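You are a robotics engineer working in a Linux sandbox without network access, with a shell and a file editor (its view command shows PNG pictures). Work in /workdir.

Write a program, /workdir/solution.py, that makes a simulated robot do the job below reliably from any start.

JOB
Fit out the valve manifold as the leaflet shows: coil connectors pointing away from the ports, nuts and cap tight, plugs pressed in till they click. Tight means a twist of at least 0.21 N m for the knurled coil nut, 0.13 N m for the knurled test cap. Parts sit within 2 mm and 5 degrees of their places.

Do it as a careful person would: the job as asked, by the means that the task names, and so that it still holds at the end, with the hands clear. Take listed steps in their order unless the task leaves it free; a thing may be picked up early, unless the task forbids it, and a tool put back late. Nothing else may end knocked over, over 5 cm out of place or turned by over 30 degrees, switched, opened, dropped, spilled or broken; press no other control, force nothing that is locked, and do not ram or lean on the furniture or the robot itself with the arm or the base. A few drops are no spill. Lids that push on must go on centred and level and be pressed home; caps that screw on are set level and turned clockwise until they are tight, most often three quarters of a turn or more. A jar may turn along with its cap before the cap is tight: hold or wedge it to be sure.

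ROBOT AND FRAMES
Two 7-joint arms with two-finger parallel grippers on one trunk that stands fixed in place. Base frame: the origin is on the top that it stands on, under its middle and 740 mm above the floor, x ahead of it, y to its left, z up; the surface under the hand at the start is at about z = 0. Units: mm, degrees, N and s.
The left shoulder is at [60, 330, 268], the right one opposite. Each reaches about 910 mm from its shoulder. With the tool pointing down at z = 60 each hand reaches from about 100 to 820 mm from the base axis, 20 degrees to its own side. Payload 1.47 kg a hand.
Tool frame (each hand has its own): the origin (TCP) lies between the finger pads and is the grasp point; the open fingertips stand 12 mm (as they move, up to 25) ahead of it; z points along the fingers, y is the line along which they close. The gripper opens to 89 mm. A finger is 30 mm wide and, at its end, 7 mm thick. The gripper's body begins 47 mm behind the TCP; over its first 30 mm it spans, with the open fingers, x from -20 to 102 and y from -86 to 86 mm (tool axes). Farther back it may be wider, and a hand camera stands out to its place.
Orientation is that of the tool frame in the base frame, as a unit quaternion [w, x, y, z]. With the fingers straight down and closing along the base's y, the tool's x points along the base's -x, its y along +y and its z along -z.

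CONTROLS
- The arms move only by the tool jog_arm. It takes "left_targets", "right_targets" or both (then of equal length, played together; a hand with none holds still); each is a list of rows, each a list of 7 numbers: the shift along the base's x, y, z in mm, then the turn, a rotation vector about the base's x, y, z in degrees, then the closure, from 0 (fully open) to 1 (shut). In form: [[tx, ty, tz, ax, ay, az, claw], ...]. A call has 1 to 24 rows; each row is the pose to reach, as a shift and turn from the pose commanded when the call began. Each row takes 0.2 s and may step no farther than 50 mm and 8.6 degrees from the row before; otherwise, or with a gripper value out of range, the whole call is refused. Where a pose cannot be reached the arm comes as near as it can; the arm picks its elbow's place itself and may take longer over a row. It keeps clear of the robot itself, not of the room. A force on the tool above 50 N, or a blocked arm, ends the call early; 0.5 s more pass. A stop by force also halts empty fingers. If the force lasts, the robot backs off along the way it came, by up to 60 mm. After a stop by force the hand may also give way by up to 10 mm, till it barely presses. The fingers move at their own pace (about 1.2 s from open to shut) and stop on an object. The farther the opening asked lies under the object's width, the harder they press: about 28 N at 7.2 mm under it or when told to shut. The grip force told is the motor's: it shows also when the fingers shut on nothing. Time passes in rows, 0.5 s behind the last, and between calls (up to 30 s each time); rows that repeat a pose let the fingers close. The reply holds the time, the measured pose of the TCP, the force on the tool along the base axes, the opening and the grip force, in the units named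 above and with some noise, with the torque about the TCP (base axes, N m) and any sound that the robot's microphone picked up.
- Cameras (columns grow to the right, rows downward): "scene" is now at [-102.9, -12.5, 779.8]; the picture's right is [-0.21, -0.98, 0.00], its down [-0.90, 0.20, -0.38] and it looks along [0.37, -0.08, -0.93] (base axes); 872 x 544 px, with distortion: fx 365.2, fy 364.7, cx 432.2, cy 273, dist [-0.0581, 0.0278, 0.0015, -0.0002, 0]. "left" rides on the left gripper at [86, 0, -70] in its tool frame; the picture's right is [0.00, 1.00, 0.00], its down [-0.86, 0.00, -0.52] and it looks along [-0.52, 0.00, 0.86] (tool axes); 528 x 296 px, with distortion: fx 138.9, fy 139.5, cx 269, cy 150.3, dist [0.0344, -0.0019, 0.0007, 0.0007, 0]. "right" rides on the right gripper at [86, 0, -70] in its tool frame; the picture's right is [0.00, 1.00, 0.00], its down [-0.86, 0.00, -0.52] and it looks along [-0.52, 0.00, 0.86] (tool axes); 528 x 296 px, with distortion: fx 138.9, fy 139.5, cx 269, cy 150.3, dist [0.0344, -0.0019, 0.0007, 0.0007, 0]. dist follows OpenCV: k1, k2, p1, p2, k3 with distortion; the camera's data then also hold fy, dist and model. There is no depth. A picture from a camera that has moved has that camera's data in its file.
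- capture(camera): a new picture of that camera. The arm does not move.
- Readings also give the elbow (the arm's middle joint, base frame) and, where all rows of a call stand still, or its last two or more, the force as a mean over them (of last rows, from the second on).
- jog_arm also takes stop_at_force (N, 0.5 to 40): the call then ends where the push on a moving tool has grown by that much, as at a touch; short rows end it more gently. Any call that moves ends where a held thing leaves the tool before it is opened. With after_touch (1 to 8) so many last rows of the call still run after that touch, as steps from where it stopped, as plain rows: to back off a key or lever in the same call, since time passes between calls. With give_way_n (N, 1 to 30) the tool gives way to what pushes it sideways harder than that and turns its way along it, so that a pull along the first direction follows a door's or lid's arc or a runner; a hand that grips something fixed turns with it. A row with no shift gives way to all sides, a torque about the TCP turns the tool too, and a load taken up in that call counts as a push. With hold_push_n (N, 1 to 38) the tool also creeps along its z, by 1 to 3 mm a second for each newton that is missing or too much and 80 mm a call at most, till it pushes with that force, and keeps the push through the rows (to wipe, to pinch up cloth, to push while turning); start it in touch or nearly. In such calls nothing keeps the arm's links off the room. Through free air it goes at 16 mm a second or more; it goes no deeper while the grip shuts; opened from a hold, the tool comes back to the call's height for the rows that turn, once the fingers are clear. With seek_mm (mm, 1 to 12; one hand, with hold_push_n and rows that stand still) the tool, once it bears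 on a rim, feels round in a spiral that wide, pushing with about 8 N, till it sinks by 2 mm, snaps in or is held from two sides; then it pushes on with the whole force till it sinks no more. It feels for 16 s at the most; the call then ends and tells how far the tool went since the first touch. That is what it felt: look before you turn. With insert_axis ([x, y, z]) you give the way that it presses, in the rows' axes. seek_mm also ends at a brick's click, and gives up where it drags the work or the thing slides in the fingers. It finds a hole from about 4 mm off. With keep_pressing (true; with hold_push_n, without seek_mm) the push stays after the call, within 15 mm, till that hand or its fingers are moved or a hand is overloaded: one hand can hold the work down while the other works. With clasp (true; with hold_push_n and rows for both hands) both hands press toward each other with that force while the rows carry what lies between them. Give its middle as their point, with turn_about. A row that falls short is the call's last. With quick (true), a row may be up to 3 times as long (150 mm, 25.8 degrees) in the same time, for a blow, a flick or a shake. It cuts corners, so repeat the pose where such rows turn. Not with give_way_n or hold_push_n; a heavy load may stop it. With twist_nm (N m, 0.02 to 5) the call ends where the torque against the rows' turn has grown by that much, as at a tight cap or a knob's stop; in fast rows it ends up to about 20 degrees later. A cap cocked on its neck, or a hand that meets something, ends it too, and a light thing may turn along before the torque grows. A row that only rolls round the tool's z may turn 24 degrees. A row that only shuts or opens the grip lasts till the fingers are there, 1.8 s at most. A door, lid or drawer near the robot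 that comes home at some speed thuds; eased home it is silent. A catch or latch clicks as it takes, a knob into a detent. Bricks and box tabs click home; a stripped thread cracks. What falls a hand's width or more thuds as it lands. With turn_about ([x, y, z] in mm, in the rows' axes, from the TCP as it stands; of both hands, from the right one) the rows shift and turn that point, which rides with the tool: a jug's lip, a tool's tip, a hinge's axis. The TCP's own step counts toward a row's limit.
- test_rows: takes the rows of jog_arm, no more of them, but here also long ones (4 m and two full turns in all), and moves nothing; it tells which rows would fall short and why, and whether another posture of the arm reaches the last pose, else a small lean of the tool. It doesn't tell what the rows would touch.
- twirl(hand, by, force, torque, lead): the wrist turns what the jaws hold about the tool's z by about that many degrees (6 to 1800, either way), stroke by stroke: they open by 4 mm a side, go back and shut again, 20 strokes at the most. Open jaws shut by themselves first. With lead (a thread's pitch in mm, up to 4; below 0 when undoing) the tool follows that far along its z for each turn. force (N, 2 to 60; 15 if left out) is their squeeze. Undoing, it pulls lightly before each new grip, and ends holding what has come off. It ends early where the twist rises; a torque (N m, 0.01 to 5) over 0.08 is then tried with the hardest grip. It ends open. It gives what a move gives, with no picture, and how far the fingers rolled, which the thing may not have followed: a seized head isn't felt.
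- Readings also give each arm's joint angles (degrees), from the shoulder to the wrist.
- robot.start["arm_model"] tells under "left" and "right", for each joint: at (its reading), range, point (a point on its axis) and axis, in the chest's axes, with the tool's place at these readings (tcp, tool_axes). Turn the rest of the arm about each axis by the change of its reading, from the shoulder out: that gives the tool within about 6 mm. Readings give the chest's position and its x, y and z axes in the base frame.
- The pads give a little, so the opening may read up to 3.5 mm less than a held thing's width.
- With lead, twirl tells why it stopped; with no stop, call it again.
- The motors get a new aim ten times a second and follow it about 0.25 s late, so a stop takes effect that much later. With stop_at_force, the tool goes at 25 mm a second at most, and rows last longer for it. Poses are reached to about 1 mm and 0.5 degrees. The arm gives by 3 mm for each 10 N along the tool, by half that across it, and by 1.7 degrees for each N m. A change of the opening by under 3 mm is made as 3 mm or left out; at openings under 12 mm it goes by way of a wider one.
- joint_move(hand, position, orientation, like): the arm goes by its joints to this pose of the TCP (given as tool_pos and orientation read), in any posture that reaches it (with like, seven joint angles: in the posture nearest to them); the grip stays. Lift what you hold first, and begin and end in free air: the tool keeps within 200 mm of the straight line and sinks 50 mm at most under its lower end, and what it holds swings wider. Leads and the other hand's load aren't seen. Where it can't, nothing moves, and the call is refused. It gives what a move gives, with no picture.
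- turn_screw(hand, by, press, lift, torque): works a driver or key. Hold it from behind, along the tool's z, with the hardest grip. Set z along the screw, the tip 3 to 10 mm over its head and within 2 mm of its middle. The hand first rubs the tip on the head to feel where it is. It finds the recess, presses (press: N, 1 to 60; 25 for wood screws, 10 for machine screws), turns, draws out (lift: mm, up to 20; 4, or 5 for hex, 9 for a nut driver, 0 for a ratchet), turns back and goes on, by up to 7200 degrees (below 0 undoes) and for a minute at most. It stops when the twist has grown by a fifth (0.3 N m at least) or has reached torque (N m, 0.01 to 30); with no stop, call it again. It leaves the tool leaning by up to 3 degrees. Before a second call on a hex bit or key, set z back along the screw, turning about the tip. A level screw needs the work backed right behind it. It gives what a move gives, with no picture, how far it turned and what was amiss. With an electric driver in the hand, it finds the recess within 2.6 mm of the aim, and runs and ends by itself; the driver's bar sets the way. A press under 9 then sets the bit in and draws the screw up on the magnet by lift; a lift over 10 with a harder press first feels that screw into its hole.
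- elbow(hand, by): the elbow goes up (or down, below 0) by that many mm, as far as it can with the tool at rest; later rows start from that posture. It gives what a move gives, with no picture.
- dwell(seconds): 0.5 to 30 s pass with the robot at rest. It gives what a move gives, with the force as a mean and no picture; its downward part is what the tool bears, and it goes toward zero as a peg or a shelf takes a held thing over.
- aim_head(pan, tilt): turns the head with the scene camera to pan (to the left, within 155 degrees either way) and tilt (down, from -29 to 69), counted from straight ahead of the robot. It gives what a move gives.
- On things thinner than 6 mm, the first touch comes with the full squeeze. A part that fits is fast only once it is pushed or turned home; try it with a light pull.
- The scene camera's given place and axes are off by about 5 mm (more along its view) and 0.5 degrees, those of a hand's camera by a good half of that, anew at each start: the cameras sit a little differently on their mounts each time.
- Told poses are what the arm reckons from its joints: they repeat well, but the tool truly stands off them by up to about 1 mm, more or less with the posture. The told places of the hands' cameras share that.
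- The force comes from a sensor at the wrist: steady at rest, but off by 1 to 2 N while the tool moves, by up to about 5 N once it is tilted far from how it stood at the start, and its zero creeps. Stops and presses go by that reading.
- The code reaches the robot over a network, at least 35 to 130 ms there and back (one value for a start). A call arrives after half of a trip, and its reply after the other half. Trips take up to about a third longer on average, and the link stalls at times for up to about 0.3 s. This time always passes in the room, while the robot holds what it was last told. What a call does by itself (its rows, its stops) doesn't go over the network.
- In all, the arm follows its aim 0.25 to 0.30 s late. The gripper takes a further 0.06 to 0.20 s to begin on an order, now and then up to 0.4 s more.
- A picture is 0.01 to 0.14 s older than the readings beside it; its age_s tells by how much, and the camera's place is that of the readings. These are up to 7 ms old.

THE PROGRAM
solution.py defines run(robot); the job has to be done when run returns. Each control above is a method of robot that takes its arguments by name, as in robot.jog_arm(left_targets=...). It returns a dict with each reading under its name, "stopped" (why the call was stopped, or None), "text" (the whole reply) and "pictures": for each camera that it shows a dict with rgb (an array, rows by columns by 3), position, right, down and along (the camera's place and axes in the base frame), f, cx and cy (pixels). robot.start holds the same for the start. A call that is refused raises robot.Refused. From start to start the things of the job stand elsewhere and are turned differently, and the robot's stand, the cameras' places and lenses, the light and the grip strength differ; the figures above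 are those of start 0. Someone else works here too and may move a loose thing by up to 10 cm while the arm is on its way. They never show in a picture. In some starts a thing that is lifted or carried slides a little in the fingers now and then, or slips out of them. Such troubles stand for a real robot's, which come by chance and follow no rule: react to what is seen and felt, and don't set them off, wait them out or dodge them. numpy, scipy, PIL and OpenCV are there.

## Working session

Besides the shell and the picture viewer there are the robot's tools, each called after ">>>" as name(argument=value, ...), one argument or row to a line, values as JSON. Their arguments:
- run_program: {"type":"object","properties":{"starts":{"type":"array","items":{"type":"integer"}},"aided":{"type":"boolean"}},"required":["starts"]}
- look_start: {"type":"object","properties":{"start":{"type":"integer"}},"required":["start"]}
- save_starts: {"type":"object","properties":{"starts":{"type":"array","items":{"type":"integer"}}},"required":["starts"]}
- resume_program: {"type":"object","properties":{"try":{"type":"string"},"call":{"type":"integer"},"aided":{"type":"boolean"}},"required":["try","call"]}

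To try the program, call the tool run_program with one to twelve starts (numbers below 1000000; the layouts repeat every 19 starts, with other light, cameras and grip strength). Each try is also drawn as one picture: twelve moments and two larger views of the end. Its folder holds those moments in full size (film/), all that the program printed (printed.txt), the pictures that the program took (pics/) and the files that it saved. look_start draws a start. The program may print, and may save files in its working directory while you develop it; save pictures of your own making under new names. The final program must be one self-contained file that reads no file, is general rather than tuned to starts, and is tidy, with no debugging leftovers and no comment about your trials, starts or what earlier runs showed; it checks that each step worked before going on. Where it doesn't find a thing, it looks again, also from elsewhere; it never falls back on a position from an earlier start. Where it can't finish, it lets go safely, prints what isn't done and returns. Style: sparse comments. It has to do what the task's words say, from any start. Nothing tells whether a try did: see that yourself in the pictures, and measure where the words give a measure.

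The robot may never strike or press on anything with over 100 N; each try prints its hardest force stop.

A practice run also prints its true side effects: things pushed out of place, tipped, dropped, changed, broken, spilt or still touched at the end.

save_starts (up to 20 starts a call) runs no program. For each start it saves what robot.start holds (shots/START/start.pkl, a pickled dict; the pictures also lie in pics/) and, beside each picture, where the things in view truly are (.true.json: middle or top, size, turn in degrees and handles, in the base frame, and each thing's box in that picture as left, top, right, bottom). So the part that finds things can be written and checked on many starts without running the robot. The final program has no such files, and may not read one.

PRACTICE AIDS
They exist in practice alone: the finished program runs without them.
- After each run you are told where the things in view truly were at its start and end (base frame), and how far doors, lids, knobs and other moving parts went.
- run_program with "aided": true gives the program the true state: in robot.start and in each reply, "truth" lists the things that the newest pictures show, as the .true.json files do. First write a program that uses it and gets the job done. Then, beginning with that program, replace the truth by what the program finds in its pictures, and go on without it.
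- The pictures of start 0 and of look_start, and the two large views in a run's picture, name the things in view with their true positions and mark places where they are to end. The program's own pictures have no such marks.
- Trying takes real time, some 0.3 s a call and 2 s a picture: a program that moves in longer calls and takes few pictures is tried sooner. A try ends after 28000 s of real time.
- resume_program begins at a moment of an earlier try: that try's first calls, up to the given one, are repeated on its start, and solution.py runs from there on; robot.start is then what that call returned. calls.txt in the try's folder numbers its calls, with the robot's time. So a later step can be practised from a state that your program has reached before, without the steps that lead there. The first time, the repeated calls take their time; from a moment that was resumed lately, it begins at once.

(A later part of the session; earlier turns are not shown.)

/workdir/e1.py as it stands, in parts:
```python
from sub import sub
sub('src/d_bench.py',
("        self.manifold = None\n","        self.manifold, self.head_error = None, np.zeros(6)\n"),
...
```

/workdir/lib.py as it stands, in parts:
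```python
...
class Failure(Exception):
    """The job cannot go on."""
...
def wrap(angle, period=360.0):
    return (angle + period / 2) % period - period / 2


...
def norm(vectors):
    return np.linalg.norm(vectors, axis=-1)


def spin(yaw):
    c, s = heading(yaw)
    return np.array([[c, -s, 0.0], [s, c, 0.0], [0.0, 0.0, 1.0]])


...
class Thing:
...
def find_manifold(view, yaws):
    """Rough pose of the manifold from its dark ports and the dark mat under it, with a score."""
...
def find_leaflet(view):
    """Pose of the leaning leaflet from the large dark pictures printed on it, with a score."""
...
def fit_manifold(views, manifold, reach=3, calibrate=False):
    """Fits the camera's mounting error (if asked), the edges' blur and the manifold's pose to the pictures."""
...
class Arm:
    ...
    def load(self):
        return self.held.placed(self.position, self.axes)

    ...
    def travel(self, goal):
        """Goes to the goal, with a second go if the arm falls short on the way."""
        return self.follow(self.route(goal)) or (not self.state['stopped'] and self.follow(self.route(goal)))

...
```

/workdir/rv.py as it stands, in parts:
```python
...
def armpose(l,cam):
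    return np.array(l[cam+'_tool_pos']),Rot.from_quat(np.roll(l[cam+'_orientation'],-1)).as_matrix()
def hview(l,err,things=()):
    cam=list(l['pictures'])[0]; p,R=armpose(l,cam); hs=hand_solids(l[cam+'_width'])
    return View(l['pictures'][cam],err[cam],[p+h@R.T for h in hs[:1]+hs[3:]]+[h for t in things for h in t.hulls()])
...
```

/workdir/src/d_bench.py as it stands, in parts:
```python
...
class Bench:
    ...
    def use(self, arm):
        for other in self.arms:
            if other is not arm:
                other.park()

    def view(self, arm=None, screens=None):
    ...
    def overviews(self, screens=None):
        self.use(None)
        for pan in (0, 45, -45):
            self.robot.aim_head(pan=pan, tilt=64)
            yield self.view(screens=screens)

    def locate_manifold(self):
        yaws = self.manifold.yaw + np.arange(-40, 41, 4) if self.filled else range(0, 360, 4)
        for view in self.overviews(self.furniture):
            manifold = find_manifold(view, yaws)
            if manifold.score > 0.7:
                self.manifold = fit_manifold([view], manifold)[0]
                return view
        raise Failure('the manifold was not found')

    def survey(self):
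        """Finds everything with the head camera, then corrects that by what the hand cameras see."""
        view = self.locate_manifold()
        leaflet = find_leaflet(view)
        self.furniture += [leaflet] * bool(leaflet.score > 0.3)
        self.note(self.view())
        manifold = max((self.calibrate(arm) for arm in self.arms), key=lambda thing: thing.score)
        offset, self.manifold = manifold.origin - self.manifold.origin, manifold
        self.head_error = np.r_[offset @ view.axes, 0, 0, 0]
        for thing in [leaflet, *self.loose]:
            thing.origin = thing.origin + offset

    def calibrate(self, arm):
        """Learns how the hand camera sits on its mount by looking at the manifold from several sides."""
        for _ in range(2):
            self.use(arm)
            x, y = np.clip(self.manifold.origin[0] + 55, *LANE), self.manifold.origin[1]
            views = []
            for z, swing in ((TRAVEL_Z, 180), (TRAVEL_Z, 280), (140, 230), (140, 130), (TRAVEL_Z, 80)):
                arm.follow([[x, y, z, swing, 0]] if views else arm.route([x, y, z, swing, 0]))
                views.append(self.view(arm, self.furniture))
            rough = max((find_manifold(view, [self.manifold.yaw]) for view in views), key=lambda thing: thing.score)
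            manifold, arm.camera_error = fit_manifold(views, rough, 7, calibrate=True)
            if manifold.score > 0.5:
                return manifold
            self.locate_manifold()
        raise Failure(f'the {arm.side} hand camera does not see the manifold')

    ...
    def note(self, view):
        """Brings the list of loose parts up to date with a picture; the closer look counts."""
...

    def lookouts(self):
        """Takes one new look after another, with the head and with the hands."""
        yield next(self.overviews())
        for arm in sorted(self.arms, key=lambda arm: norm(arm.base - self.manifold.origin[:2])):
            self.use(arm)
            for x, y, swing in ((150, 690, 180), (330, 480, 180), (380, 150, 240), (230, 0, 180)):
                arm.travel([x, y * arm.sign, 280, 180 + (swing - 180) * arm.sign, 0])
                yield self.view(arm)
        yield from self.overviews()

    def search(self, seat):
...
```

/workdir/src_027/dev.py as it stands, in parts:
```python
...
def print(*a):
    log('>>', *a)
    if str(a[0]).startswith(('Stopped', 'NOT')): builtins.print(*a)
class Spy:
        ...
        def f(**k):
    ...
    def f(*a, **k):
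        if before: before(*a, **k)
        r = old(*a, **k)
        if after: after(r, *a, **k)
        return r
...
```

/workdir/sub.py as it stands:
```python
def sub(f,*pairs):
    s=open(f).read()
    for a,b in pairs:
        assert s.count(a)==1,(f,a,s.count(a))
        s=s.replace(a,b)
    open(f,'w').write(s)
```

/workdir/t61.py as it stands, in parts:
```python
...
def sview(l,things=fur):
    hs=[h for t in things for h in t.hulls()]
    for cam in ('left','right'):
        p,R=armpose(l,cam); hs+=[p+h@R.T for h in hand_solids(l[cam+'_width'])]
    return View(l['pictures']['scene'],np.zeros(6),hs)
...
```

```bash
cd /workdir && cat src/dev.py; cat t59.py t61.py; cat ev.sh sh.sh; cat sub.py; ls runs | tail -30; ls shots | tr '\n' ' '
```

```text
# ---------------------------------------------------------------- development harness
import builtins, pickle, time, traceback, zlib
np.set_printoptions(suppress=True, precision=1, linewidth=220)
_out = open('out.txt', 'w')
def log(*a): builtins.print(*a, file=_out, flush=True)
def print(*a):
    log('>>', *a)
    if str(a[0]).startswith(('Stopped', 'NOT')): builtins.print(*a)
class Spy:
    def __init__(s, robot):
        s._r = robot; s.start = robot.start; s.Refused = robot.Refused; s.last = dict(robot.start); s.pics = []; s.n = 0; s.t0 = time.time()
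    def __getattr__(s, name):
        def f(**k):
            t = time.time(); s.n += 1
            try: r = getattr(s._r, name)(**k)
            except s.Refused as e:
                log('#%d' % s.n, name, 'REFUSED', e); raise
            if name == 'capture':
                s.pics.append({**{a: b for a, b in s.last.items() if a not in ('pictures', 'arm_model', 'text', 'truth')}, **r, 'n': s.n})
                log('#%d' % s.n, 'capture', k['camera'], 'pic', len(s.pics) - 1)
                if 'truth' in r and k['camera'] != 'scene':
                    P = np.array(s.last[k['camera'] + '_tool_pos'])
                    for t in r['truth']:
                        if norm(P[:2] - t['centre'][:2]) < 30 and 'manifold' not in t['name']: log('   truth', t['name'], t['centre'], 'rel', t['centre'] - P, 'yaw', t['yaw'], 'tilt', t['tilt'], t['foot_top_z'])
            elif name == 'aim_head':
                log('#%d' % s.n, 'head', k)
            elif name == 'test_rows':
                log('#%d' % s.n, 'test', list(k)[0][0], r['text'].replace(' hand would fall short', '').replace('the arm would ', '').replace(' mm and 0.0 degrees', '')[:260])
            else:
                s.last = r
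                h = k.get('hand') or ('left' if 'left_targets' in k else 'right')
                q = r[h + '_orientation']; R = Rotation.from_quat(np.roll(q, -1)).as_matrix()
                e = Rotation.from_matrix(R @ DOWN).as_euler('ZYX', degrees=True)
                log('#%d' % s.n, name[:3], h[0], 't%.0f' % r['clock'], r[h + '_tool_pos'], 'yaw %.1f tilt %.1f' % tuple(e[:2]), 'F', r.get(h + '_mean force') or r[h + '_ft_force'], 'Mz', r[h + '_moment'][2], 'w', r[h + '_width'],
                    'q', np.round(r[h + '_joint angles']).astype(int).tolist(), {a: b for a, b in k.items() if 'targets' not in a and a not in ('hand', 'position', 'orientation', 'like', 'turn_about')} or '', r.get('heard') or '', (r['stopped'] or '')[:100], r.get('fingers rolled', ''))
            return r
        return f
    def dump(s):
        open('log.pkz', 'wb').write(zlib.compress(pickle.dumps(s.pics), 1)); log('real time %.0f' % (time.time() - s.t0))
def posture(t): return 'up=%s yaw %.0f' % (np.round(t.axes[2], 2), bearing(t.axes[:, 1]) - 90)
def hook(cls, name, before=None, after=None):
    old = getattr(cls, name)
    def f(*a, **k):
        if before: before(*a, **k)
        r = old(*a, **k)
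        if after: after(r, *a, **k)
        return r
    setattr(cls, name, f)
hook(Fitter, 'grasp', lambda s, m: print('move', m.part.kind, m.part.colour, m.arm.side, round(m.cost, 2), m.pick, m.place, m.stroke, m.home, '' if m.part.upright else posture(m.part)))
hook(Fitter, 'examine', after=lambda p, s, a, e: print('hover', p.kind, p.colour, '%.2f' % p.score, p.centre, posture(p), p.centre - e.centre))
hook(Bench, 'track_manifold', after=lambda r, s, a: print('track', '%.2f' % s.manifold.score, s.manifold.origin, '%.1f' % s.manifold.yaw))
hook(Bench, 'calibrate', after=lambda r, s, a: print('calib', '%.2f' % r.score, r.origin, '%.1f' % r.yaw, a.camera_error))
hook(Bench, 'note', after=lambda r, s, v: log('   loose', ' '.join('%s%s%s(%d,%d)%.2f' % (p.colour[:4], p.kind[:2], '' if p.upright else '~', *p.centre[:2], p.score) for p in s.loose)))
for _n in ('slide', 'press', 'start_thread'):
    hook(Fitter, _n, lambda s, a, g, *r: print('touch', a.position - g[:3]), lambda r, s, a, g, *x: print('in', a.position - g[:3], a.heard))
hook(Fitter, 'tighten', after=lambda r, s, a, g, *x: print('tight', a.position - g[:3]))
def _init(s, *a): Exception.__init__(s, *a); print('MISHAP', *a)
Mishap.__init__ = _init
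_run = run
def run(robot):
    spy = Spy(robot)
    try: _run(spy)
    except Exception:
        log(traceback.format_exc()); builtins.print(traceback.format_exc()[-300:])
    spy.dump()
from fall import *
import multiprocessing as mp
fur=[Thing('mast',np.zeros(3)),Thing('column',np.array([60.,330,0])),Thing('column',np.array([60.,-330,0]))]
def one(r):
    L=load(r); out=[]; S=[i for i,l in enumerate(L) if 'scene' in l['pictures']]
    for i in S[:1]+S[2:][:2]+S[4:][-2:]:
        l=L[i]; tm=[t for t in l['truth'] if 'manifold' in t['name']]
        if not tm: continue
        tm=tm[0]; true=Thing('manifold',np.r_[tm['centre'][:2],0.],spin(tm['yaw']+90)); T=[t for t in truth_things([t for t in l['truth'] if t.get('tilt',0)<10]) if t.origin[2]>20]
        v=View(l['pictures']['scene'],np.zeros(6),[h for t in fur for h in t.hulls()]); m=find_manifold(v,np.arange(-40,41,4)); f=fit_manifold([v],m)[0]
        g=fit_manifold([v],true,7)[0]
        out.append('%d:n%d r%.1f f%.2f e%.0f g%.2f'%(i,len(T),m.score,f.score,norm(f.origin-true.origin),g.score))
    return r[5:]+' '+' | '.join(out)
if __name__=='__main__':
    print('\n'.join(mp.Pool(2).map(one,sorted(glob.glob('runs/033*')+glob.glob('runs/027*')),1)))
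    L=load('runs/033_start44'); Z={'left':np.zeros(6),'right':np.zeros(6)}; prior=Thing('manifold',np.array([215,300,0.]))
    m,Z['left']=fit_manifold([hview(l,Z,fur) for l in L[2:7]],prior,7,True); print(m.score,m.origin,Z['left'])
    for i in [int(t.split()[-1]) for t,u in zip(*(lambda x:(x,x[1:]))([t for t in open('runs/033_start44/out.txt') if ' capture ' in t])) if 'left' in t and 'scene' in u][:14]:
        l=L[i]; T=[t for t in truth_things([t for t in l['truth'] if t.get('tilt',0)<10]) if t.origin[2]>20]
        g=max((fit_manifold([hview(l,Z,T)],prior,reach)[0] for reach in (3,7)),key=lambda t:t.score); print(i,round(g.score,2),g.origin[:2],end='; ')
from fall import *
fur=[Thing('mast',np.zeros(3)),Thing('column',np.array([60.,330,0])),Thing('column',np.array([60.,-330,0]))]
def sview(l,things=fur):
    hs=[h for t in things for h in t.hulls()]
    for cam in ('left','right'):
        p,R=armpose(l,cam); hs+=[p+h@R.T for h in hand_solids(l[cam+'_width'])]
    return View(l['pictures']['scene'],np.zeros(6),hs)
if __name__=='__main__':
    L=load('runs/033_start44'); ims=[]
    for i in (0,149):
        v=sview(L[i]); m=find_manifold(v,range(0,360,4)); f=fit_manifold([v],m)[0]; print(m.score,f.origin,f.yaw,f.score)
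        im=bgr(L[i]).copy(); im[v.blocked>0]=im[v.blocked>0]*np.array([1,.7,.7])
        for q in v.project(f.to_world(manifold_marks()[0])): cv2.circle(im,tuple(q.round().astype(int).tolist()),0,(0,0,255),-1)
        ims.append(cv2.resize(im[100:400,60:560],None,fx=2,fy=2,interpolation=cv2.INTER_CUBIC))
    cv2.imwrite('v/a.png',np.vstack(ims))
#!/bin/bash
grep -E '^>> (move|hover|MISHAP|STANDS|EXP|touch)|truth.*tilt [1-9]|left the tool|thud' runs/$1/out.txt | sed -E 's/(knurled|solenoid|port|coil|test) (coil |test )?(nut|cap|plug|coil)/\3/; s/rel \[[^]]*\]//; s/ q \[[^]]*\]//; s/ +/ /g; s/\. / /g; s/\.0\b//g; s/\[ /[/g; s/>> //; s/; the commanded.*//' | uniq | cut -c1-${2:-120}
#!/bin/bash
# sh.sh run pattern before after
grep -E -B$3 -A$4 -- "$2" runs/$1/out.txt | sed -E 's/ q \[[^]]*\]//; s/stopped in row ([0-9]+) \((left|right) hand\): the (force|torque).*/STOP\1 \3/; s/ tilt -?0\.[0-9]//; s/ jog//; s/, / /g; s/(knurled|solenoid|port) //' | cut -c1-${5:-150}
def sub(f,*pairs):
    s=open(f).read()
    for a,b in pairs:
        assert s.count(a)==1,(f,a,s.count(a))
        s=s.replace(a,b)
    open(f,'w').write(s)
026_start24
026_start28
026_start38
027_start39
027_start40
027_start41
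027_start42
027_start43
027_start44
027_start45
027_start46
027_start47
027_start48
027_start49
027_start50
028_start47
029_start47
030_start47
031_start50
032_start50
033_start39
033_start44
033_start46
033_start48
033_start50
033_start51
033_start52
033_start53
033_start54
033_start55
0 1 10 11 12 13 14 15 16 17 18 2 3 4 5 6 7 8 9 
```

```bash
cd /workdir && cp -r src src_033 && cat > e2.py <<'EOF'
from sub import sub
sub('src/d_bench.py',
('''        for view in self.overviews(self.furniture):
            manifold = find_manifold(view, yaws)
            if manifold.score > 0.7:
                self.manifold = fit_manifold([view], manifold)[0]
                return view
        raise Failure('the manifold was not found')
''','''        for view in self.lookouts(self.furniture):
            manifold = fit_manifold([view], find_manifold(view, yaws))[0]
            if manifold.score > 0.33:
                self.manifold = manifold
                return
        raise Failure('the manifold was not found')
'''),
('''        view = self.locate_manifold()
        leaflet = find_leaflet(view)
        self.furniture += [leaflet] * bool(leaflet.score > 0.3)
        self.note(self.view())
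        manifold = max((self.calibrate(arm) for arm in self.arms), key=lambda thing: thing.score)
        offset, self.manifold = manifold.origin - self.manifold.origin, manifold
        self.head_error = np.r_[offset @ view.axes, 0, 0, 0]
        for thing in [leaflet, *self.loose]:
            thing.origin = thing.origin + offset
''','''        view = next(self.overviews(self.furniture))
        leaflet = find_leaflet(view)
        self.furniture += [leaflet] * bool(leaflet.score > 0.3)
        self.locate_manifold()
        self.manifold = max((self.calibrate(arm) for arm in self.arms), key=lambda thing: thing.score)
        seen = fit_manifold([view], self.manifold, 7)[0]
        offset = (self.manifold.origin - seen.origin) * (seen.score > 0.33)
        self.head_error, leaflet.origin = np.r_[offset @ view.axes, 0, 0, 0], leaflet.origin + offset
        self.note(next(self.overviews()))
'''),
('''            manifold, arm.camera_error = fit_manifold(views, rough, 7, calibrate=True)
            if manifold.score > 0.5:
                return manifold
''','''            manifold, error = fit_manifold(views, rough, 7, calibrate=True)
            if manifold.score > 0.5:
                arm.camera_error = error
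                return manifold
'''),
('''    def lookouts(self):
        """Takes one new look after another, with the head and with the hands."""
        yield next(self.overviews())
        for arm in sorted(self.arms, key=lambda arm: norm(arm.base - self.manifold.origin[:2])):
            self.use(arm)
            for x, y, swing in ((150, 690, 180), (330, 480, 180), (380, 150, 240), (230, 0, 180)):
                arm.travel([x, y * arm.sign, 280, 180 + (swing - 180) * arm.sign, 0])
                yield self.view(arm)
        yield from self.overviews()
''','''    def lookouts(self, screens=None):
        """Takes one new look after another, with the head and with the hands."""
        yield next(self.overviews(screens))
        for arm in self.arms[::-1 if self.manifold and self.manifold.origin[1] < 0 else 1]:
            self.use(arm)
            for x, y, swing in ((150, 690, 180), (330, 480, 180), (380, 150, 240), (230, 0, 180)):
                arm.travel([x, y * arm.sign, 280, 180 + (swing - 180) * arm.sign, 0])
                yield self.view(arm, screens)
        yield from self.overviews(screens)
'''))
EOF
python e2.py && ./build.sh dev && cat fall.py | head -60
```

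```text
1571 solution.py
from rv import *
def fallen_samples(run):
    L=load('runs/'+run); man,err=calib(L); out=[]
    for i,l in enumerate(L):
        cam=list(l['pictures'])[0]
        if cam=='scene' or i<12: continue
        p,R=armpose(l,cam)
        for t in l.get('truth',[]):
            if t['name'] in NAME and t['centre'][2]<30 and norm(p[:2]-t['centre'][:2])<35 and l[cam+'_width']>25 and p[2]-t['centre'][2]>50: out.append((run,i,t,l,err))
    return out
def crop(l,err,c,size=34,k=150):
    v=hview(l,err); u=v.project(np.array(c)); h=max(size/v.grain(np.array(c)),8)
    M=np.array([[2*h/k,0,u[0]-h],[0,2*h/k,u[1]-h]]); return cv2.warpAffine(bgr(l),M,(k,k),flags=cv2.INTER_CUBIC|cv2.WARP_INVERSE_MAP)
if __name__=='__main__':
    S=[]
    for r in glob.glob('runs/020*')+['runs/019_start10']: S+=fallen_samples(r[5:])
    pickle.dump(S,open('v/samples.pkl','wb'))
    from collections import Counter
    print(Counter((s[0],NAME[s[2]['name']],s[2]['tilt']) for s in S if s[2]['tilt']>5))
```

```bash
cd /workdir && cat rv.py && cat > t62.py <<'EOF'
from t61 import *
import multiprocessing as mp
def one(r):
    try: L=load(r)
    except Exception as e: return r+' noload'
    S=[i for i,l in enumerate(L) if 'scene' in l['pictures']]
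    if not S or S[0]!=0: return r+' skip'
    tm=[t for l in L[:14] for t in l.get('truth',[]) if 'manifold' in t['name']]
    if not tm: return r+' notruth'
    tm=tm[0]; true=Thing('manifold',np.r_[tm['centre'][:2],0.],spin(tm['yaw']+90))
    v=sview(L[0]); lf=find_leaflet(v); v2=sview(L[0],fur+[lf])
    m=find_manifold(v2,range(0,360,4)); f=fit_manifold([v2],m)[0]; g=fit_manifold([v],true,7)[0]
    return '%s lf%.2f r%.2f f%.2f e%.0f a%.0f g%.2f eg%.0f'%(r[5:],lf.score,m.score,f.score,norm(f.origin-true.origin),wrap(f.yaw-true.yaw),g.score,norm(g.origin-true.origin))
if __name__=='__main__':
    R=sorted(glob.glob('runs/033*')+glob.glob('runs/027*')+glob.glob('runs/025*')+glob.glob('runs/024*')+glob.glob('runs/023*')+glob.glob('runs/022*'))
    print('\n'.join(mp.Pool(2).map(one,R,1)))
EOF
time python t62.py
```

```text
from tv import *
import re
def armpose(l,cam):
    return np.array(l[cam+'_tool_pos']),Rot.from_quat(np.roll(l[cam+'_orientation'],-1)).as_matrix()
def hview(l,err,things=()):
    cam=list(l['pictures'])[0]; p,R=armpose(l,cam); hs=hand_solids(l[cam+'_width'])
    return View(l['pictures'][cam],err[cam],[p+h@R.T for h in hs[:1]+hs[3:]]+[h for t in things for h in t.hulls()])
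def calib(L):
    k=next(i for i,l in enumerate(L) if "scene" not in l["pictures"])
    v=mkview(L[0],'scene'); m0=fit_manifold([v],find_manifold(v,range(0,360,4)))[0]; err={}; Z={'left':np.zeros(6),'right':np.zeros(6)}
    for cam,ls in (('left',L[k:k+5]),('right',L[k+5:k+10])):
        m,err[cam]=fit_manifold([hview(l,Z) for l in ls],m0,7,True)
    return m,err
def near_things(l,man):
    cam=list(l['pictures'])[0]
    return [t for t in truth_things(l['truth']) if t.origin[2]>10]
022_start0 lf0.55 r1.40 f0.86 e5 a0 g0.86 eg5
022_start10 lf0.52 r1.46 f0.68 e8 a1 g0.67 eg8
022_start11 lf0.53 r1.39 f0.51 e4 a0 g0.53 eg4
022_start12 lf0.54 r1.51 f0.93 e2 a0 g0.93 eg2
022_start13 lf0.57 r1.38 f0.70 e8 a0 g0.70 eg8
022_start14 lf0.56 r1.40 f0.88 e8 a-0 g0.88 eg8
022_start15 lf0.54 r1.51 f0.68 e5 a-0 g0.69 eg5
022_start18 lf0.56 r1.47 f0.95 e3 a-0 g0.96 eg3
022_start2 lf0.58 r1.41 f0.87 e9 a-0 g0.86 eg9
022_start4 lf0.55 r1.50 f0.99 e6 a-0 g0.99 eg6
022_start6 lf0.57 r1.18 f0.71 e7 a0 g0.70 eg7
022_start8 lf0.59 r1.37 f0.57 e7 a-0 g0.57 eg7
runs/023_start14 skip
024_start1 lf0.59 r1.35 f0.98 e3 a0 g0.98 eg3
024_start23 lf0.54 r1.46 f0.73 e9 a-0 g0.72 eg9
024_start25 lf0.57 r1.16 f0.72 e14 a-0 g0.72 eg14
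024_start27 lf0.54 r1.52 f0.95 e17 a0 g0.95 eg17
024_start3 lf0.57 r1.38 f0.98 e6 a0 g0.98 eg6
024_start31 lf0.53 r1.36 f0.50 e1 a-0 g0.53 eg1
024_start33 lf0.56 r1.47 f0.94 e2 a0 g0.94 eg2
024_start34 lf0.58 r1.52 f0.92 e7 a-0 g0.92 eg7
024_start37 lf0.55 r1.48 f0.84 e9 a0 g0.84 eg9
024_start5 lf0.56 r1.38 f0.59 e7 a-0 g0.60 eg7
024_start7 lf0.53 r1.45 f0.94 e3 a0 g0.94 eg3
024_start9 lf0.55 r1.40 f0.87 e4 a0 g0.87 eg4
025_start14 lf0.56 r1.42 f0.87 e8 a-0 g0.87 eg8
025_start19 lf0.57 r1.54 f0.78 e9 a0 g0.78 eg9
025_start20 lf0.56 r1.34 f0.50 e7 a-0 g0.49 eg7
025_start21 lf0.56 r1.47 f0.96 e9 a-0 g0.96 eg9
025_start22 lf0.53 r1.46 f0.40 e10 a-0 g0.40 eg10
025_start26 lf0.58 r1.39 f0.88 e7 a1 g0.88 eg7
025_start29 lf0.54 r1.51 f0.73 e6 a0 g0.73 eg6
025_start30 lf0.57 r1.35 f0.67 e7 a0 g0.67 eg7
025_start32 lf0.53 r1.38 f0.73 e3 a-0 g0.71 eg3
025_start35 lf0.57 r1.45 f0.77 e5 a0 g0.79 eg5
025_start36 lf0.52 r1.43 f0.62 e16 a0 g0.62 eg16
025_start5 lf0.56 r1.38 f0.58 e7 a-0 g0.59 eg7
027_start39 lf0.58 r1.47 f0.99 e17 a0 g0.99 eg17
027_start40 lf0.56 r1.38 f0.74 e3 a1 g0.74 eg3
027_start41 lf0.56 r1.44 f0.95 e10 a0 g0.94 eg10
027_start42 lf0.58 r1.37 f0.90 e8 a0 g0.90 eg8
027_start43 lf0.59 r1.46 f0.83 e6 a-0 g0.83 eg6
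027_start44 lf0.54 r0.87 f0.59 e5 a-1 g0.59 eg5
027_start45 lf0.60 r1.34 f0.96 e9 a-0 g0.96 eg9
027_start46 lf0.56 r1.55 f0.99 e6 a-0 g0.99 eg6
027_start47 lf0.56 r1.50 f1.00 e5 a-0 g1.00 eg5
027_start48 lf0.54 r1.52 f0.77 e11 a-0 g0.78 eg11
027_start49 lf0.55 r1.42 f0.98 e4 a0 g0.98 eg4
027_start50 lf0.59 r1.32 f0.91 e4 a-0 g0.90 eg4
033_start39 lf0.58 r1.44 f0.99 e17 a0 g0.98 eg17
033_start44 lf0.54 r0.86 f0.62 e5 a-1 g0.62 eg5
033_start46 lf0.55 r1.52 f0.99 e6 a-0 g1.00 eg6
033_start48 lf0.54 r1.52 f0.78 e11 a-0 g0.78 eg11
033_start50 lf0.59 r1.32 f0.91 e4 a-0 g0.90 eg4
033_start51 lf0.52 r1.47 f0.93 e5 a0 g0.92 eg5
033_start52 lf0.57 r1.46 f0.96 e5 a0 g0.96 eg5
033_start53 lf0.58 r1.35 f0.98 e12 a1 g0.98 eg12
033_start54 lf0.59 r1.43 f1.00 e5 a0 g1.00 eg5
033_start55 lf0.58 r1.43 f0.82 e9 a-0 g0.79 eg9
real	1m44.784s
user	3m17.849s
sys	0m5.988s
```

```bash
cd /workdir && cat > e2.py <<'EOF'
from sub import sub
sub('src/d_bench.py',
('''            manifold = fit_manifold([view], find_manifold(view, yaws))[0]
            if manifold.score > 0.33:
''','''            rough = find_manifold(view, yaws)
            manifold = fit_manifold([view], rough)[0]
            if manifold.score + 0.3 * rough.score > 0.6:
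'''),
('(seen.score > 0.33)','(seen.score > 0.3)'))
EOF
python e2.py && ./build.sh dev && cat > t63.py <<'EOF'
from t61 import *
import multiprocessing as mp
def one(r):
    L=load(r); out=[]
    idx=[i for i,l in enumerate(L) if i>12 and ('scene' in l['pictures'] or armpose(l,list(l['pictures'])[0])[0][2]>270)]
    idx=idx[::max(1,len(idx)//8)][:8]
    for i in idx:
        l=L[i]; cam=list(l['pictures'])[0]
        tm=[t for m in L[i::-1] for t in m.get('truth',[]) if 'manifold' in t['name']][0]
        true=Thing('manifold',np.r_[tm['centre'][:2],0.],spin(tm['yaw']+90))
        lf=find_leaflet(sview(L[0]))
        v=sview(l,fur+[lf]) if cam=='scene' else hview(l,{cam:np.zeros(6)},fur+[lf])
        m=find_manifold(v,true.yaw+np.arange(-40,41,4)); f=fit_manifold([v],m)[0]
        out.append('%s %.2f+%.2f=%.2f e%.0f'%(cam[0],f.score,m.score,f.score+.3*m.score,norm(f.origin-true.origin)))
    return r[5:]+' '+' | '.join(out)
if __name__=='__main__':
    R=sorted(glob.glob('runs/033*')+glob.glob('runs/027*'))
    print('\n'.join(mp.Pool(2).map(one,R,1)))
EOF
time python t63.py
```

```text
1572 solution.py
027_start39 s 0.92+1.39=1.34 e17 | s 0.94+1.38=1.35 e17 | l 0.48+1.07=0.80 e2 | r 0.76+1.00=1.06 e1 | s 0.95+1.38=1.36 e17 | l 0.47+1.08=0.79 e3 | r 0.75+1.00=1.05 e1 | s 0.93+1.35=1.34 e17
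027_start40 s 0.69+1.29=1.07 e3 | r 0.73+0.82=0.98 e8 | r 0.77+1.17=1.12 e4 | l 0.83+0.94=1.11 e8 | r 0.05+0.25=0.13 e765 | r 0.17+0.94=0.45 e110 | s 0.60+1.28=0.99 e4 | r 0.13+0.86=0.38 e100
027_start41 
027_start42 s 0.86+1.28=1.25 e8 | l 0.14+0.50=0.29 e710 | l 0.65+0.97=0.94 e7
027_start43 s 0.69+1.31=1.09 e6 | l 0.13+0.44=0.26 e625 | l 0.51+1.04=0.82 e6 | l 0.21+0.95=0.50 e107 | l 0.72+1.23=1.09 e3 | r 0.13+0.45=0.27 e613 | r 0.17+0.94=0.45 e112 | r 0.20+0.82=0.44 e79
027_start44 s 0.89+1.30=1.28 e5 | l 0.19+1.06=0.51 e114 | r 0.13+0.89=0.40 e100 | s 0.64+0.94=0.92 e5 | l 0.18+1.06=0.50 e114 | r 0.15+0.93=0.42 e98 | s 0.66+0.95=0.94 e5 | l 0.16+1.07=0.49 e113
027_start45 s 0.79+1.27=1.17 e9
027_start46 s 1.00+1.52=1.45 e6 | r 0.18+0.83=0.43 e116 | s 0.93+1.39=1.35 e3 | l 0.22+0.86=0.48 e104 | r 0.21+0.84=0.46 e117 | s 0.93+1.38=1.34 e3 | l 0.22+0.86=0.47 e105 | r 0.21+0.83=0.46 e117
027_start47 s 0.94+1.42=1.37 e5 | r 0.21+0.96=0.49 e103 | r 0.33+0.59=0.51 e209 | l 0.60+1.12=0.93 e5 | l 0.12+0.46=0.25 e632 | s 0.96+1.40=1.38 e7 | s 0.91+1.42=1.33 e6 | r 0.22+0.96=0.51 e103
027_start48 s 0.75+1.46=1.19 e11 | s 0.76+1.41=1.18 e11 | s 0.75+1.41=1.17 e11 | s 0.75+1.43=1.18 e11 | s 0.79+1.37=1.20 e11 | s 0.73+1.43=1.16 e11 | s 0.75+1.40=1.17 e11 | s 0.83+1.45=1.26 e11
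027_start49 
027_start50 s 0.77+1.21=1.13 e4 | l 0.68+1.20=1.04 e7 | r 0.59+1.19=0.94 e4 | s 0.64+1.29=1.03 e7 | s 0.69+1.21=1.06 e4 | l 0.65+0.93=0.93 e8 | l 0.67+1.18=1.03 e7 | r 0.19+0.88=0.46 e110
033_start39 
033_start44 s 0.67+0.79=0.91 e5 | s 0.24+0.78=0.47 e32 | s 0.23+0.78=0.46 e32 | s 0.24+0.78=0.47 e32 | s 0.18+0.73=0.40 e71 | s 0.17+0.75=0.39 e72 | s 0.14+0.75=0.37 e71 | s 0.15+0.75=0.37 e71
033_start46 s 0.98+1.46=1.42 e6 | s 0.98+1.46=1.42 e6 | s 0.95+1.42=1.37 e6 | s 0.36+1.01=0.66 e26 | r 0.07+0.26=0.15 e560 | r 0.15+0.85=0.40 e96 | r 0.18+0.93=0.46 e105 | r 0.19+0.82=0.43 e85
033_start48 
033_start50 s 0.84+1.17=1.19 e4 | r 0.10+0.37=0.21 e638 | s 0.71+1.23=1.08 e7 | l 0.67+0.92=0.95 e8 | r 0.22+0.87=0.48 e111 | s 0.29+0.99=0.59 e33 | l 0.18+0.75=0.40 e93 | l 0.12+0.49=0.27 e631
033_start51 s 0.95+1.45=1.38 e5 | s 0.88+1.33=1.28 e5 | s 0.87+1.41=1.30 e4 | l 0.18+0.85=0.43 e114 | l 0.43+1.03=0.74 e2 | r 0.10+0.63=0.29 e816 | r 0.25+0.91=0.52 e107 | s 0.95+1.44=1.38 e5
033_start52 s 0.80+1.35=1.21 e5
033_start53 s 0.95+1.32=1.35 e12 | l 0.75+0.83=1.00 e0
033_start54 l 0.19+0.88=0.45 e318 | s 0.79+1.32=1.19 e5
033_start55 
real	1m20.851s
user	2m36.249s
sys	0m2.426s
```

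```bash
cd /workdir && sed -i 's/rough.score > 0.6:/rough.score > 0.7:/' src/d_bench.py && ./build.sh dev
```

```text
1572 solution.py
```

>>> run_program(
  starts=[44,56,57,58,59,60],
)

```text
start 44: the program ran to its end; ended at 953 s after 414 calls; force stops 0; side effects: none; picture: runs/034_start44/film.png
truly, at the start (base frame, mm): solenoid coil middle [251.0, 617.0, 22.0], turned -38.0 degrees; solenoid coil middle [9.0, 488.0, 22.0], turned 103.0 degrees; knurled coil nut middle [5.0, 125.0, 8.0], turned 125.0 degrees; knurled coil nut middle [95.0, 232.0, 8.0], turned -162.0 degrees; knurled coil nut middle [190.0, 9.0, 8.0], turned 93.0 degrees; knurled test cap middle [337.0, 446.0, 10.0], turned -6.0 degrees; port plug middle [344.0, 84.0, 12.0], turned 19.0 degrees; port plug middle [81.0, -50.0, 12.0], turned 40.0 degrees; port plug middle [262.0, -38.0, 12.0], turned 58.0 degrees; port plug middle [340.0, 388.0, 12.0], turned -48.0 degrees; leaflet middle [544.0, 323.0, 133.0], turned -87.0 degrees; valve manifold middle [215.0, 300.0, 50.0], turned -90.0 degrees; insulating tape middle [550.0, -250.0, 10.0], turned -90.0 degrees
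truly, at the end (base frame, mm): solenoid coil middle [251.0, 238.0, 65.0], turned -90.0 degrees; solenoid coil middle [251.0, 301.0, 65.0], turned -90.0 degrees; solenoid coil middle [251.0, 362.0, 65.0], turned -91.0 degrees; knurled coil nut middle [241.0, 300.0, 95.0], turned -82.0 degrees; knurled coil nut middle [241.0, 238.0, 95.0], turned -47.0 degrees; knurled coil nut middle [241.0, 362.0, 95.0], turned -117.0 degrees; knurled test cap middle [183.0, 300.0, 61.0], turned -34.0 degrees; port plug middle [183.0, 339.0, 38.0], turned 118.0 degrees; port plug middle [183.0, 261.0, 38.0], turned 90.0 degrees; port plug middle [183.0, 226.0, 38.0], turned -86.0 degrees; box of nitrile gloves middle [570.0, 830.0, 33.0], turned -84.0 degrees; leaflet middle [544.0, 323.0, 133.0], turned -87.0 degrees; valve manifold middle [215.0, 300.0, 50.0], turned -90.0 degrees

start 56: the program ran to its end; ended at 884 s after 371 calls; force stops 0; side effects: none; picture: runs/034_start56/film.png
truly, at the start (base frame, mm): solenoid coil middle [91.0, 108.0, 22.0], turned -168.0 degrees; solenoid coil middle [262.0, 318.0, 22.0], turned 146.0 degrees; solenoid coil middle [350.0, -13.0, 22.0], turned 169.0 degrees; knurled coil nut middle [362.0, 302.0, 8.0], turned -28.0 degrees; knurled coil nut middle [394.0, -92.0, 8.0], turned -51.0 degrees; knurled coil nut middle [162.0, 153.0, 8.0], turned 43.0 degrees; knurled test cap middle [401.0, 136.0, 10.0], turned 158.0 degrees; port plug middle [130.0, -143.0, 12.0], turned -158.0 degrees; port plug middle [142.0, -55.0, 12.0], turned -83.0 degrees; port plug middle [185.0, -60.0, 12.0], turned -104.0 degrees; port plug middle [290.0, -51.0, 12.0], turned 95.0 degrees; leaflet middle [578.0, 129.0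, 133.0], turned -96.0 degrees; valve manifold middle [265.0, 150.0, 50.0], turned -90.0 degrees
truly, at the end (base frame, mm): solenoid coil middle [300.0, 88.0, 65.0], turned -90.0 degrees; solenoid coil middle [300.0, 150.0, 65.0], turned -90.0 degrees; solenoid coil middle [300.0, 212.0, 65.0], turned -89.0 degrees; knurled coil nut middle [291.0, 212.0, 95.0], turned 18.0 degrees; knurled coil nut middle [291.0, 150.0, 95.0], turned 61.0 degrees; knurled coil nut middle [291.0, 88.0, 95.0], turned 158.0 degrees; knurled test cap middle [233.0, 150.0, 61.0], turned 162.0 degrees; port plug middle [233.0, 224.0, 38.0], turned -140.0 degrees; port plug middle [233.0, 189.0, 38.0], turned 125.0 degrees; port plug middle [233.0, 76.0, 38.0], turned -103.0 degrees; port plug middle [233.0, 111.0, 38.0], turned 99.0 degrees; box of nitrile gloves middle [620.0, 680.0, 33.0], turned -84.0 degrees; insulating tape middle [600.0, -400.0, 10.0], turned -90.0 degrees

start 57: the program ran to its end; ended at 1101 s after 487 calls; force stops 0; side effects: none; picture: runs/034_start57/film.png
truly, at the start (base frame, mm): solenoid coil middle [294.0, 136.0, 22.0], turned 17.0 degrees; solenoid coil middle [99.0, 155.0, 22.0], turned 155.0 degrees; solenoid coil middle [291.0, 238.0, 22.0], turned -46.0 degrees; knurled coil nut middle [229.0, 130.0, 8.0], turned -145.0 degrees; knurled coil nut middle [319.0, -258.0, 8.0], turned -179.0 degrees; knurled coil nut middle [420.0, -47.0, 8.0], turned 40.0 degrees; knurled test cap middle [160.0, 66.0, 10.0], turned 12.0 degrees; port plug middle [189.0, -341.0, 12.0], turned 144.0 degrees; port plug middle [370.0, -229.0, 12.0], turned -57.0 degrees; port plug middle [168.0, -222.0, 12.0], turned 148.0 degrees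; port plug middle [158.0, -117.0, 12.0], turned 162.0 degrees; leaflet middle [582.0, -67.0, 133.0], turned -87.0 degrees; insulating tape middle [600.0, -600.0, 10.0], turned -90.0 degrees; valve manifold middle [265.0, -50.0, 50.0], turned -90.0 degrees
truly, at the end (base frame, mm): solenoid coil middle [301.0, 12.0, 65.0], turned -91.0 degrees; solenoid coil middle [301.0, -50.0, 65.0], turned -90.0 degrees; solenoid coil middle [301.0, -112.0, 65.0], turned -90.0 degrees; knurled coil nut middle [291.0, -50.0, 95.0], turned -83.0 degrees; knurled coil nut middle [291.0, 12.0, 95.0], turned -94.0 degrees; knurled coil nut middle [291.0, -112.0, 95.0], turned -100.0 degrees; knurled test cap middle [233.0, -50.0, 61.0], turned 94.0 degrees; port plug middle [233.0, 24.0, 38.0], turned -164.0 degrees; port plug middle [233.0, -11.0, 38.0], turned -13.0 degrees; port plug middle [233.0, -124.0, 38.0], turned 146.0 degrees; port plug middle [233.0, -89.0, 38.0], turned 151.0 degrees; insulating tape middle [600.0, -600.0, 10.0], turned -90.0 degrees; box of nitrile gloves middle [620.0, 480.0, 33.0], turned -84.0 degrees

start 58: the program ran to its end; ended at 986 s after 415 calls; force stops 0; side effects: none; picture: runs/034_start58/film.png
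truly, at the start (base frame, mm): solenoid coil middle [438.0, -120.0, 22.0], turned -18.0 degrees; solenoid coil middle [162.0, 196.0, 22.0], turned 135.0 degrees; solenoid coil middle [296.0, 233.0, 22.0], turned -72.0 degrees; knurled coil nut middle [263.0, -339.0, 8.0], turned -36.0 degrees; knurled coil nut middle [175.0, -317.0, 8.0], turned -175.0 degrees; knurled coil nut middle [387.0, -300.0, 8.0], turned -114.0 degrees; knurled test cap middle [359.0, 86.0, 10.0], turned -96.0 degrees; port plug middle [151.0, 46.0, 12.0], turned -124.0 degrees; port plug middle [134.0, -202.0, 12.0], turned -158.0 degrees; port plug middle [178.0, -271.0, 12.0], turned -73.0 degrees; port plug middle [337.0, 132.0, 12.0], turned 149.0 degrees; leaflet middle [596.0, -68.0, 133.0], turned -93.0 degrees; valve manifold middle [265.0, -50.0, 50.0], turned -90.0 degrees
truly, at the end (base frame, mm): solenoid coil middle [301.0, -112.0, 65.0], turned -90.0 degrees; solenoid coil middle [300.0, -50.0, 65.0], turned -90.0 degrees; solenoid coil middle [300.0, 12.0, 65.0], turned -90.0 degrees; knurled coil nut middle [291.0, -50.0, 95.0], turned 90.0 degrees; knurled coil nut middle [291.0, -112.0, 95.0], turned -54.0 degrees; knurled coil nut middle [291.0, 12.0, 95.0], turned 16.0 degrees; knurled test cap middle [233.0, -50.0, 61.0], turned 14.0 degrees; port plug middle [233.0, 24.0, 38.0], turned -140.0 degrees; port plug middle [233.0, -11.0, 38.0], turned -87.0 degrees; port plug middle [233.0, -124.0, 38.0], turned -7.0 degrees; port plug middle [233.0, -89.0, 38.0], turned 144.0 degrees; insulating tape middle [600.0, -600.0, 10.0], turned -90.0 degrees; box of nitrile gloves middle [620.0, 480.0, 33.0], turned -84.0 degrees

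start 59: the program ran to its end; ended at 2775 s after 815 calls; force stops 0; side effects: none; picture: runs/034_start59/film.png
truly, at the start (base frame, mm): solenoid coil middle [199.0, 344.0, 22.0], turned 76.0 degrees; solenoid coil middle [288.0, 144.0, 22.0], turned 91.0 degrees; solenoid coil middle [442.0, -48.0, 22.0], turned -79.0 degrees; knurled coil nut middle [386.0, -108.0, 8.0], turned 84.0 degrees; knurled coil nut middle [130.0, -159.0, 8.0], turned -7.0 degrees; knurled coil nut middle [355.0, -300.0, 8.0], turned 14.0 degrees; knurled test cap middle [424.0, 36.0, 10.0], turned 112.0 degrees; port plug middle [369.0, -1.0, 12.0], turned -29.0 degrees; port plug middle [104.0, -11.0, 12.0], turned -47.0 degrees; port plug middle [321.0, -445.0, 12.0], turned 157.0 degrees; port plug middle [363.0, 89.0, 12.0], turned 78.0 degrees; valve manifold middle [265.0, -50.0, 50.0], turned -90.0 degrees; leaflet middle [588.0, -49.0, 133.0], turned -89.0 degrees; box of nitrile gloves middle [620.0, 480.0, 33.0], turned -84.0 degrees
truly, at the end (base frame, mm): solenoid coil middle [300.0, 12.0, 65.0], turned -89.0 degrees; solenoid coil middle [300.0, -50.0, 65.0], turned -90.0 degrees; solenoid coil middle [442.0, -48.0, 22.0], turned -79.0 degrees; knurled coil nut middle [386.0, -108.0, 8.0], turned 84.0 degrees; knurled coil nut middle [130.0, -159.0, 8.0], turned -7.0 degrees; knurled coil nut middle [355.0, -300.0, 8.0], turned 14.0 degrees; knurled test cap middle [424.0, 36.0, 10.0], turned 112.0 degrees; port plug middle [369.0, -1.0, 12.0], turned -29.0 degrees; port plug middle [104.0, -11.0, 12.0], turned -47.0 degrees; port plug middle [321.0, -445.0, 12.0], turned 157.0 degrees; port plug middle [363.0, 89.0, 12.0], turned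 78.0 degrees; insulating tape middle [600.0, -600.0, 10.0], turned -90.0 degrees; box of nitrile gloves middle [620.0, 480.0, 33.0], turned -84.0 degrees
Stopped: the part is not where it was seen. Not done: grey coil, grey nut, grey nut, grey nut, yellow cap, red plug, blue plug, yellow plug, yellow plug

start 60: the program ran to its end; ended at 932 s after 410 calls; force stops 0; side effects: none; picture: runs/034_start60/film.png
truly, at the start (base frame, mm): solenoid coil middle [101.0, 122.0, 22.0], turned 79.0 degrees; solenoid coil middle [409.0, 152.0, 22.0], turned -122.0 degrees; solenoid coil middle [274.0, 373.0, 22.0], turned -157.0 degrees; knurled coil nut middle [231.0, -250.0, 8.0], turned 173.0 degrees; knurled coil nut middle [369.0, -172.0, 8.0], turned -107.0 degrees; knurled coil nut middle [431.0, -235.0, 8.0], turned -64.0 degrees; knurled test cap middle [315.0, 286.0, 10.0], turned 144.0 degrees; port plug middle [161.0, -302.0, 12.0], turned -178.0 degrees; port plug middle [312.0, -314.0, 12.0], turned 23.0 degrees; port plug middle [113.0, 39.0, 12.0], turned 15.0 degrees; port plug middle [263.0, -102.0, 12.0], turned 146.0 degrees; leaflet middle [577.0, -9.0, 133.0], turned -88.0 degrees; valve manifold middle [265.0, 50.0, 50.0], turned -90.0 degrees
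truly, at the end (base frame, mm): solenoid coil middle [301.0, 112.0, 65.0], turned -91.0 degrees; solenoid coil middle [301.0, 50.0, 65.0], turned -91.0 degrees; solenoid coil middle [300.0, -13.0, 65.0], turned -91.0 degrees; knurled coil nut middle [291.0, 50.0, 95.0], turned -68.0 degrees; knurled coil nut middle [291.0, -12.0, 95.0], turned -52.0 degrees; knurled coil nut middle [291.0, 112.0, 95.0], turned 50.0 degrees; knurled test cap middle [233.0, 50.0, 61.0], turned 154.0 degrees; port plug middle [233.0, 124.0, 38.0], turned -94.0 degrees; port plug middle [233.0, 89.0, 38.0], turned 74.0 degrees; port plug middle [233.0, 11.0, 38.0], turned -120.0 degrees; port plug middle [233.0, -24.0, 38.0], turned 175.0 degrees; box of nitrile gloves middle [620.0, 580.0, 33.0], turned -84.0 degrees; insulating tape middle [600.0, -500.0, 10.0], turned -90.0 degrees
```

```bash
cd /workdir && ./ev.sh 034_start59 150 | head -50; grep -n 'loose' runs/034_start59/out.txt | head -12 | cut -c1-260
```

```text
MISHAP the part is not where it was seen
move coil grey left 1.52 [213.2 338.9 49.7 162 -20 ] [300 354.6 49.7 84.1 -20 ] 0 False 
hover coil grey 0.83 [207.8 340.2 22 ] up=[0 0 1.] yaw -194 [-0.1 -0 0 ]
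move coil grey left 0.04 [300.4 359.2 46.1 262.9 0 ] [291.1 10.5 89.1 233.8 0 ] 0 True 
hover coil grey 0.83 [300.5 358.7 22 ] up=[0 0 1.] yaw 90 [0.1 -0.4 0 ]
touch [-0.2 0.4 52.4]
move coil green left 0.16 [297.4 142.6 46.1 218.1 0 ] [290.4 -51.5 89.1 58.5 0 ] 0 True 
hover coil green 0.79 [297.3 142.2 22 ] up=[0 0 1.] yaw -179 [-0.1 -0.5 0 ]
touch [-0.3 1.4 4.5]
MISHAP the part is not where it was seen
37:   loose greeco(296,140)0.73 yellca(423,32)0.82 greyco(430,-52)0.71 bluepl(104,-12)0.80 greynu(354,-301)0.80 redpl(368,-3)0.79 greynu(385,-109)0.79 greynu(130,-159)0.79 yellpl(319,-445)0.72 yellpl(361,85)0.71
46:   loose bluepl(104,-12)0.80 greynu(130,-159)0.79 yellpl(319,-445)0.72 greeco(298,143)0.84 greynu(353,-300)0.85 greynu(385,-109)0.82 redpl(369,-2)0.79 yellca(425,34)0.77 yellpl(363,87)0.76
49:   loose bluepl(104,-12)0.80 greynu(130,-159)0.79 yellpl(319,-445)0.72 greeco(298,143)0.84 greynu(353,-300)0.85 greynu(385,-109)0.82 redpl(369,-2)0.79 yellca(425,34)0.77 yellpl(363,87)0.76
54:   loose greeco(296,140)0.73 yellca(422,32)0.82 greyco(430,-52)0.43 bluepl(104,-12)0.80 redpl(367,-3)0.80 greynu(354,-301)0.80 greynu(385,-109)0.79 greynu(130,-159)0.79 yellpl(319,-445)0.72 yellpl(361,85)0.71 greynu(206,322)0.58
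57:   loose greeco(296,140)0.73 yellca(422,32)0.82 greyco(430,-52)0.43 bluepl(104,-12)0.80 redpl(367,-3)0.80 greynu(354,-301)0.80 greynu(385,-109)0.79 greynu(130,-159)0.79 yellpl(319,-445)0.72 yellpl(361,85)0.71 greynu(206,322)0.58
60:   loose greeco(296,140)0.73 yellca(422,32)0.82 greyco(430,-52)0.43 bluepl(104,-12)0.80 redpl(367,-3)0.80 greynu(354,-301)0.80 greynu(385,-109)0.79 greynu(130,-159)0.79 yellpl(319,-445)0.72 yellpl(361,85)0.71 greynu(206,322)0.58 greynu(451,-18)0.64
63:   loose greeco(296,140)0.73 yellca(422,32)0.82 bluepl(104,-12)0.80 redpl(367,-3)0.80 greynu(385,-109)0.79 greynu(130,-159)0.79 yellpl(361,85)0.71 greynu(206,322)0.58 greyco(431,-50)0.49 greynu(354,-300)0.89 yellpl(321,-445)0.71
66:   loose bluepl(104,-12)0.80 greynu(385,-109)0.79 greynu(130,-159)0.79 greynu(206,322)0.58 greynu(354,-300)0.89 yellpl(321,-445)0.71 greyco(431,-50)0.46 greeco(295,143)0.75 redpl(368,-1)0.82 yellca(423,35)0.75 yellpl(361,88)0.71
71:   loose bluepl(104,-12)0.80 greynu(385,-109)0.79 greynu(130,-159)0.79 greynu(206,322)0.58 greynu(354,-300)0.89 yellpl(321,-445)0.71 greyco(431,-50)0.46 greeco(295,143)0.75 redpl(368,-1)0.82 yellca(423,35)0.75 yellpl(361,88)0.71
74:   loose bluepl(104,-12)0.80 greynu(385,-109)0.79 greynu(130,-159)0.79 greynu(206,322)0.58 greynu(354,-300)0.89 yellpl(321,-445)0.71 greyco(431,-50)0.46 greeco(295,143)0.75 redpl(368,-1)0.82 yellca(423,35)0.75 yellpl(361,88)0.71 greyco(208,342)0.84
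81:   loose bluepl(104,-12)0.80 greynu(385,-109)0.79 greynu(130,-159)0.79 greynu(354,-300)0.89 yellpl(321,-445)0.71 greyco(431,-50)0.46 greeco(295,143)0.75 redpl(368,-1)0.82 yellca(423,35)0.75 yellpl(361,88)0.71 greyco(207,340)0.78
99:   loose bluepl(104,-12)0.80 greynu(385,-109)0.79 greynu(130,-159)0.79 greynu(354,-300)0.89 yellpl(321,-445)0.71 greyco(431,-50)0.46 greeco(295,143)0.75 redpl(368,-1)0.82 yellca(423,35)0.75 yellpl(361,88)0.71 greyco(300,359)0.84
```

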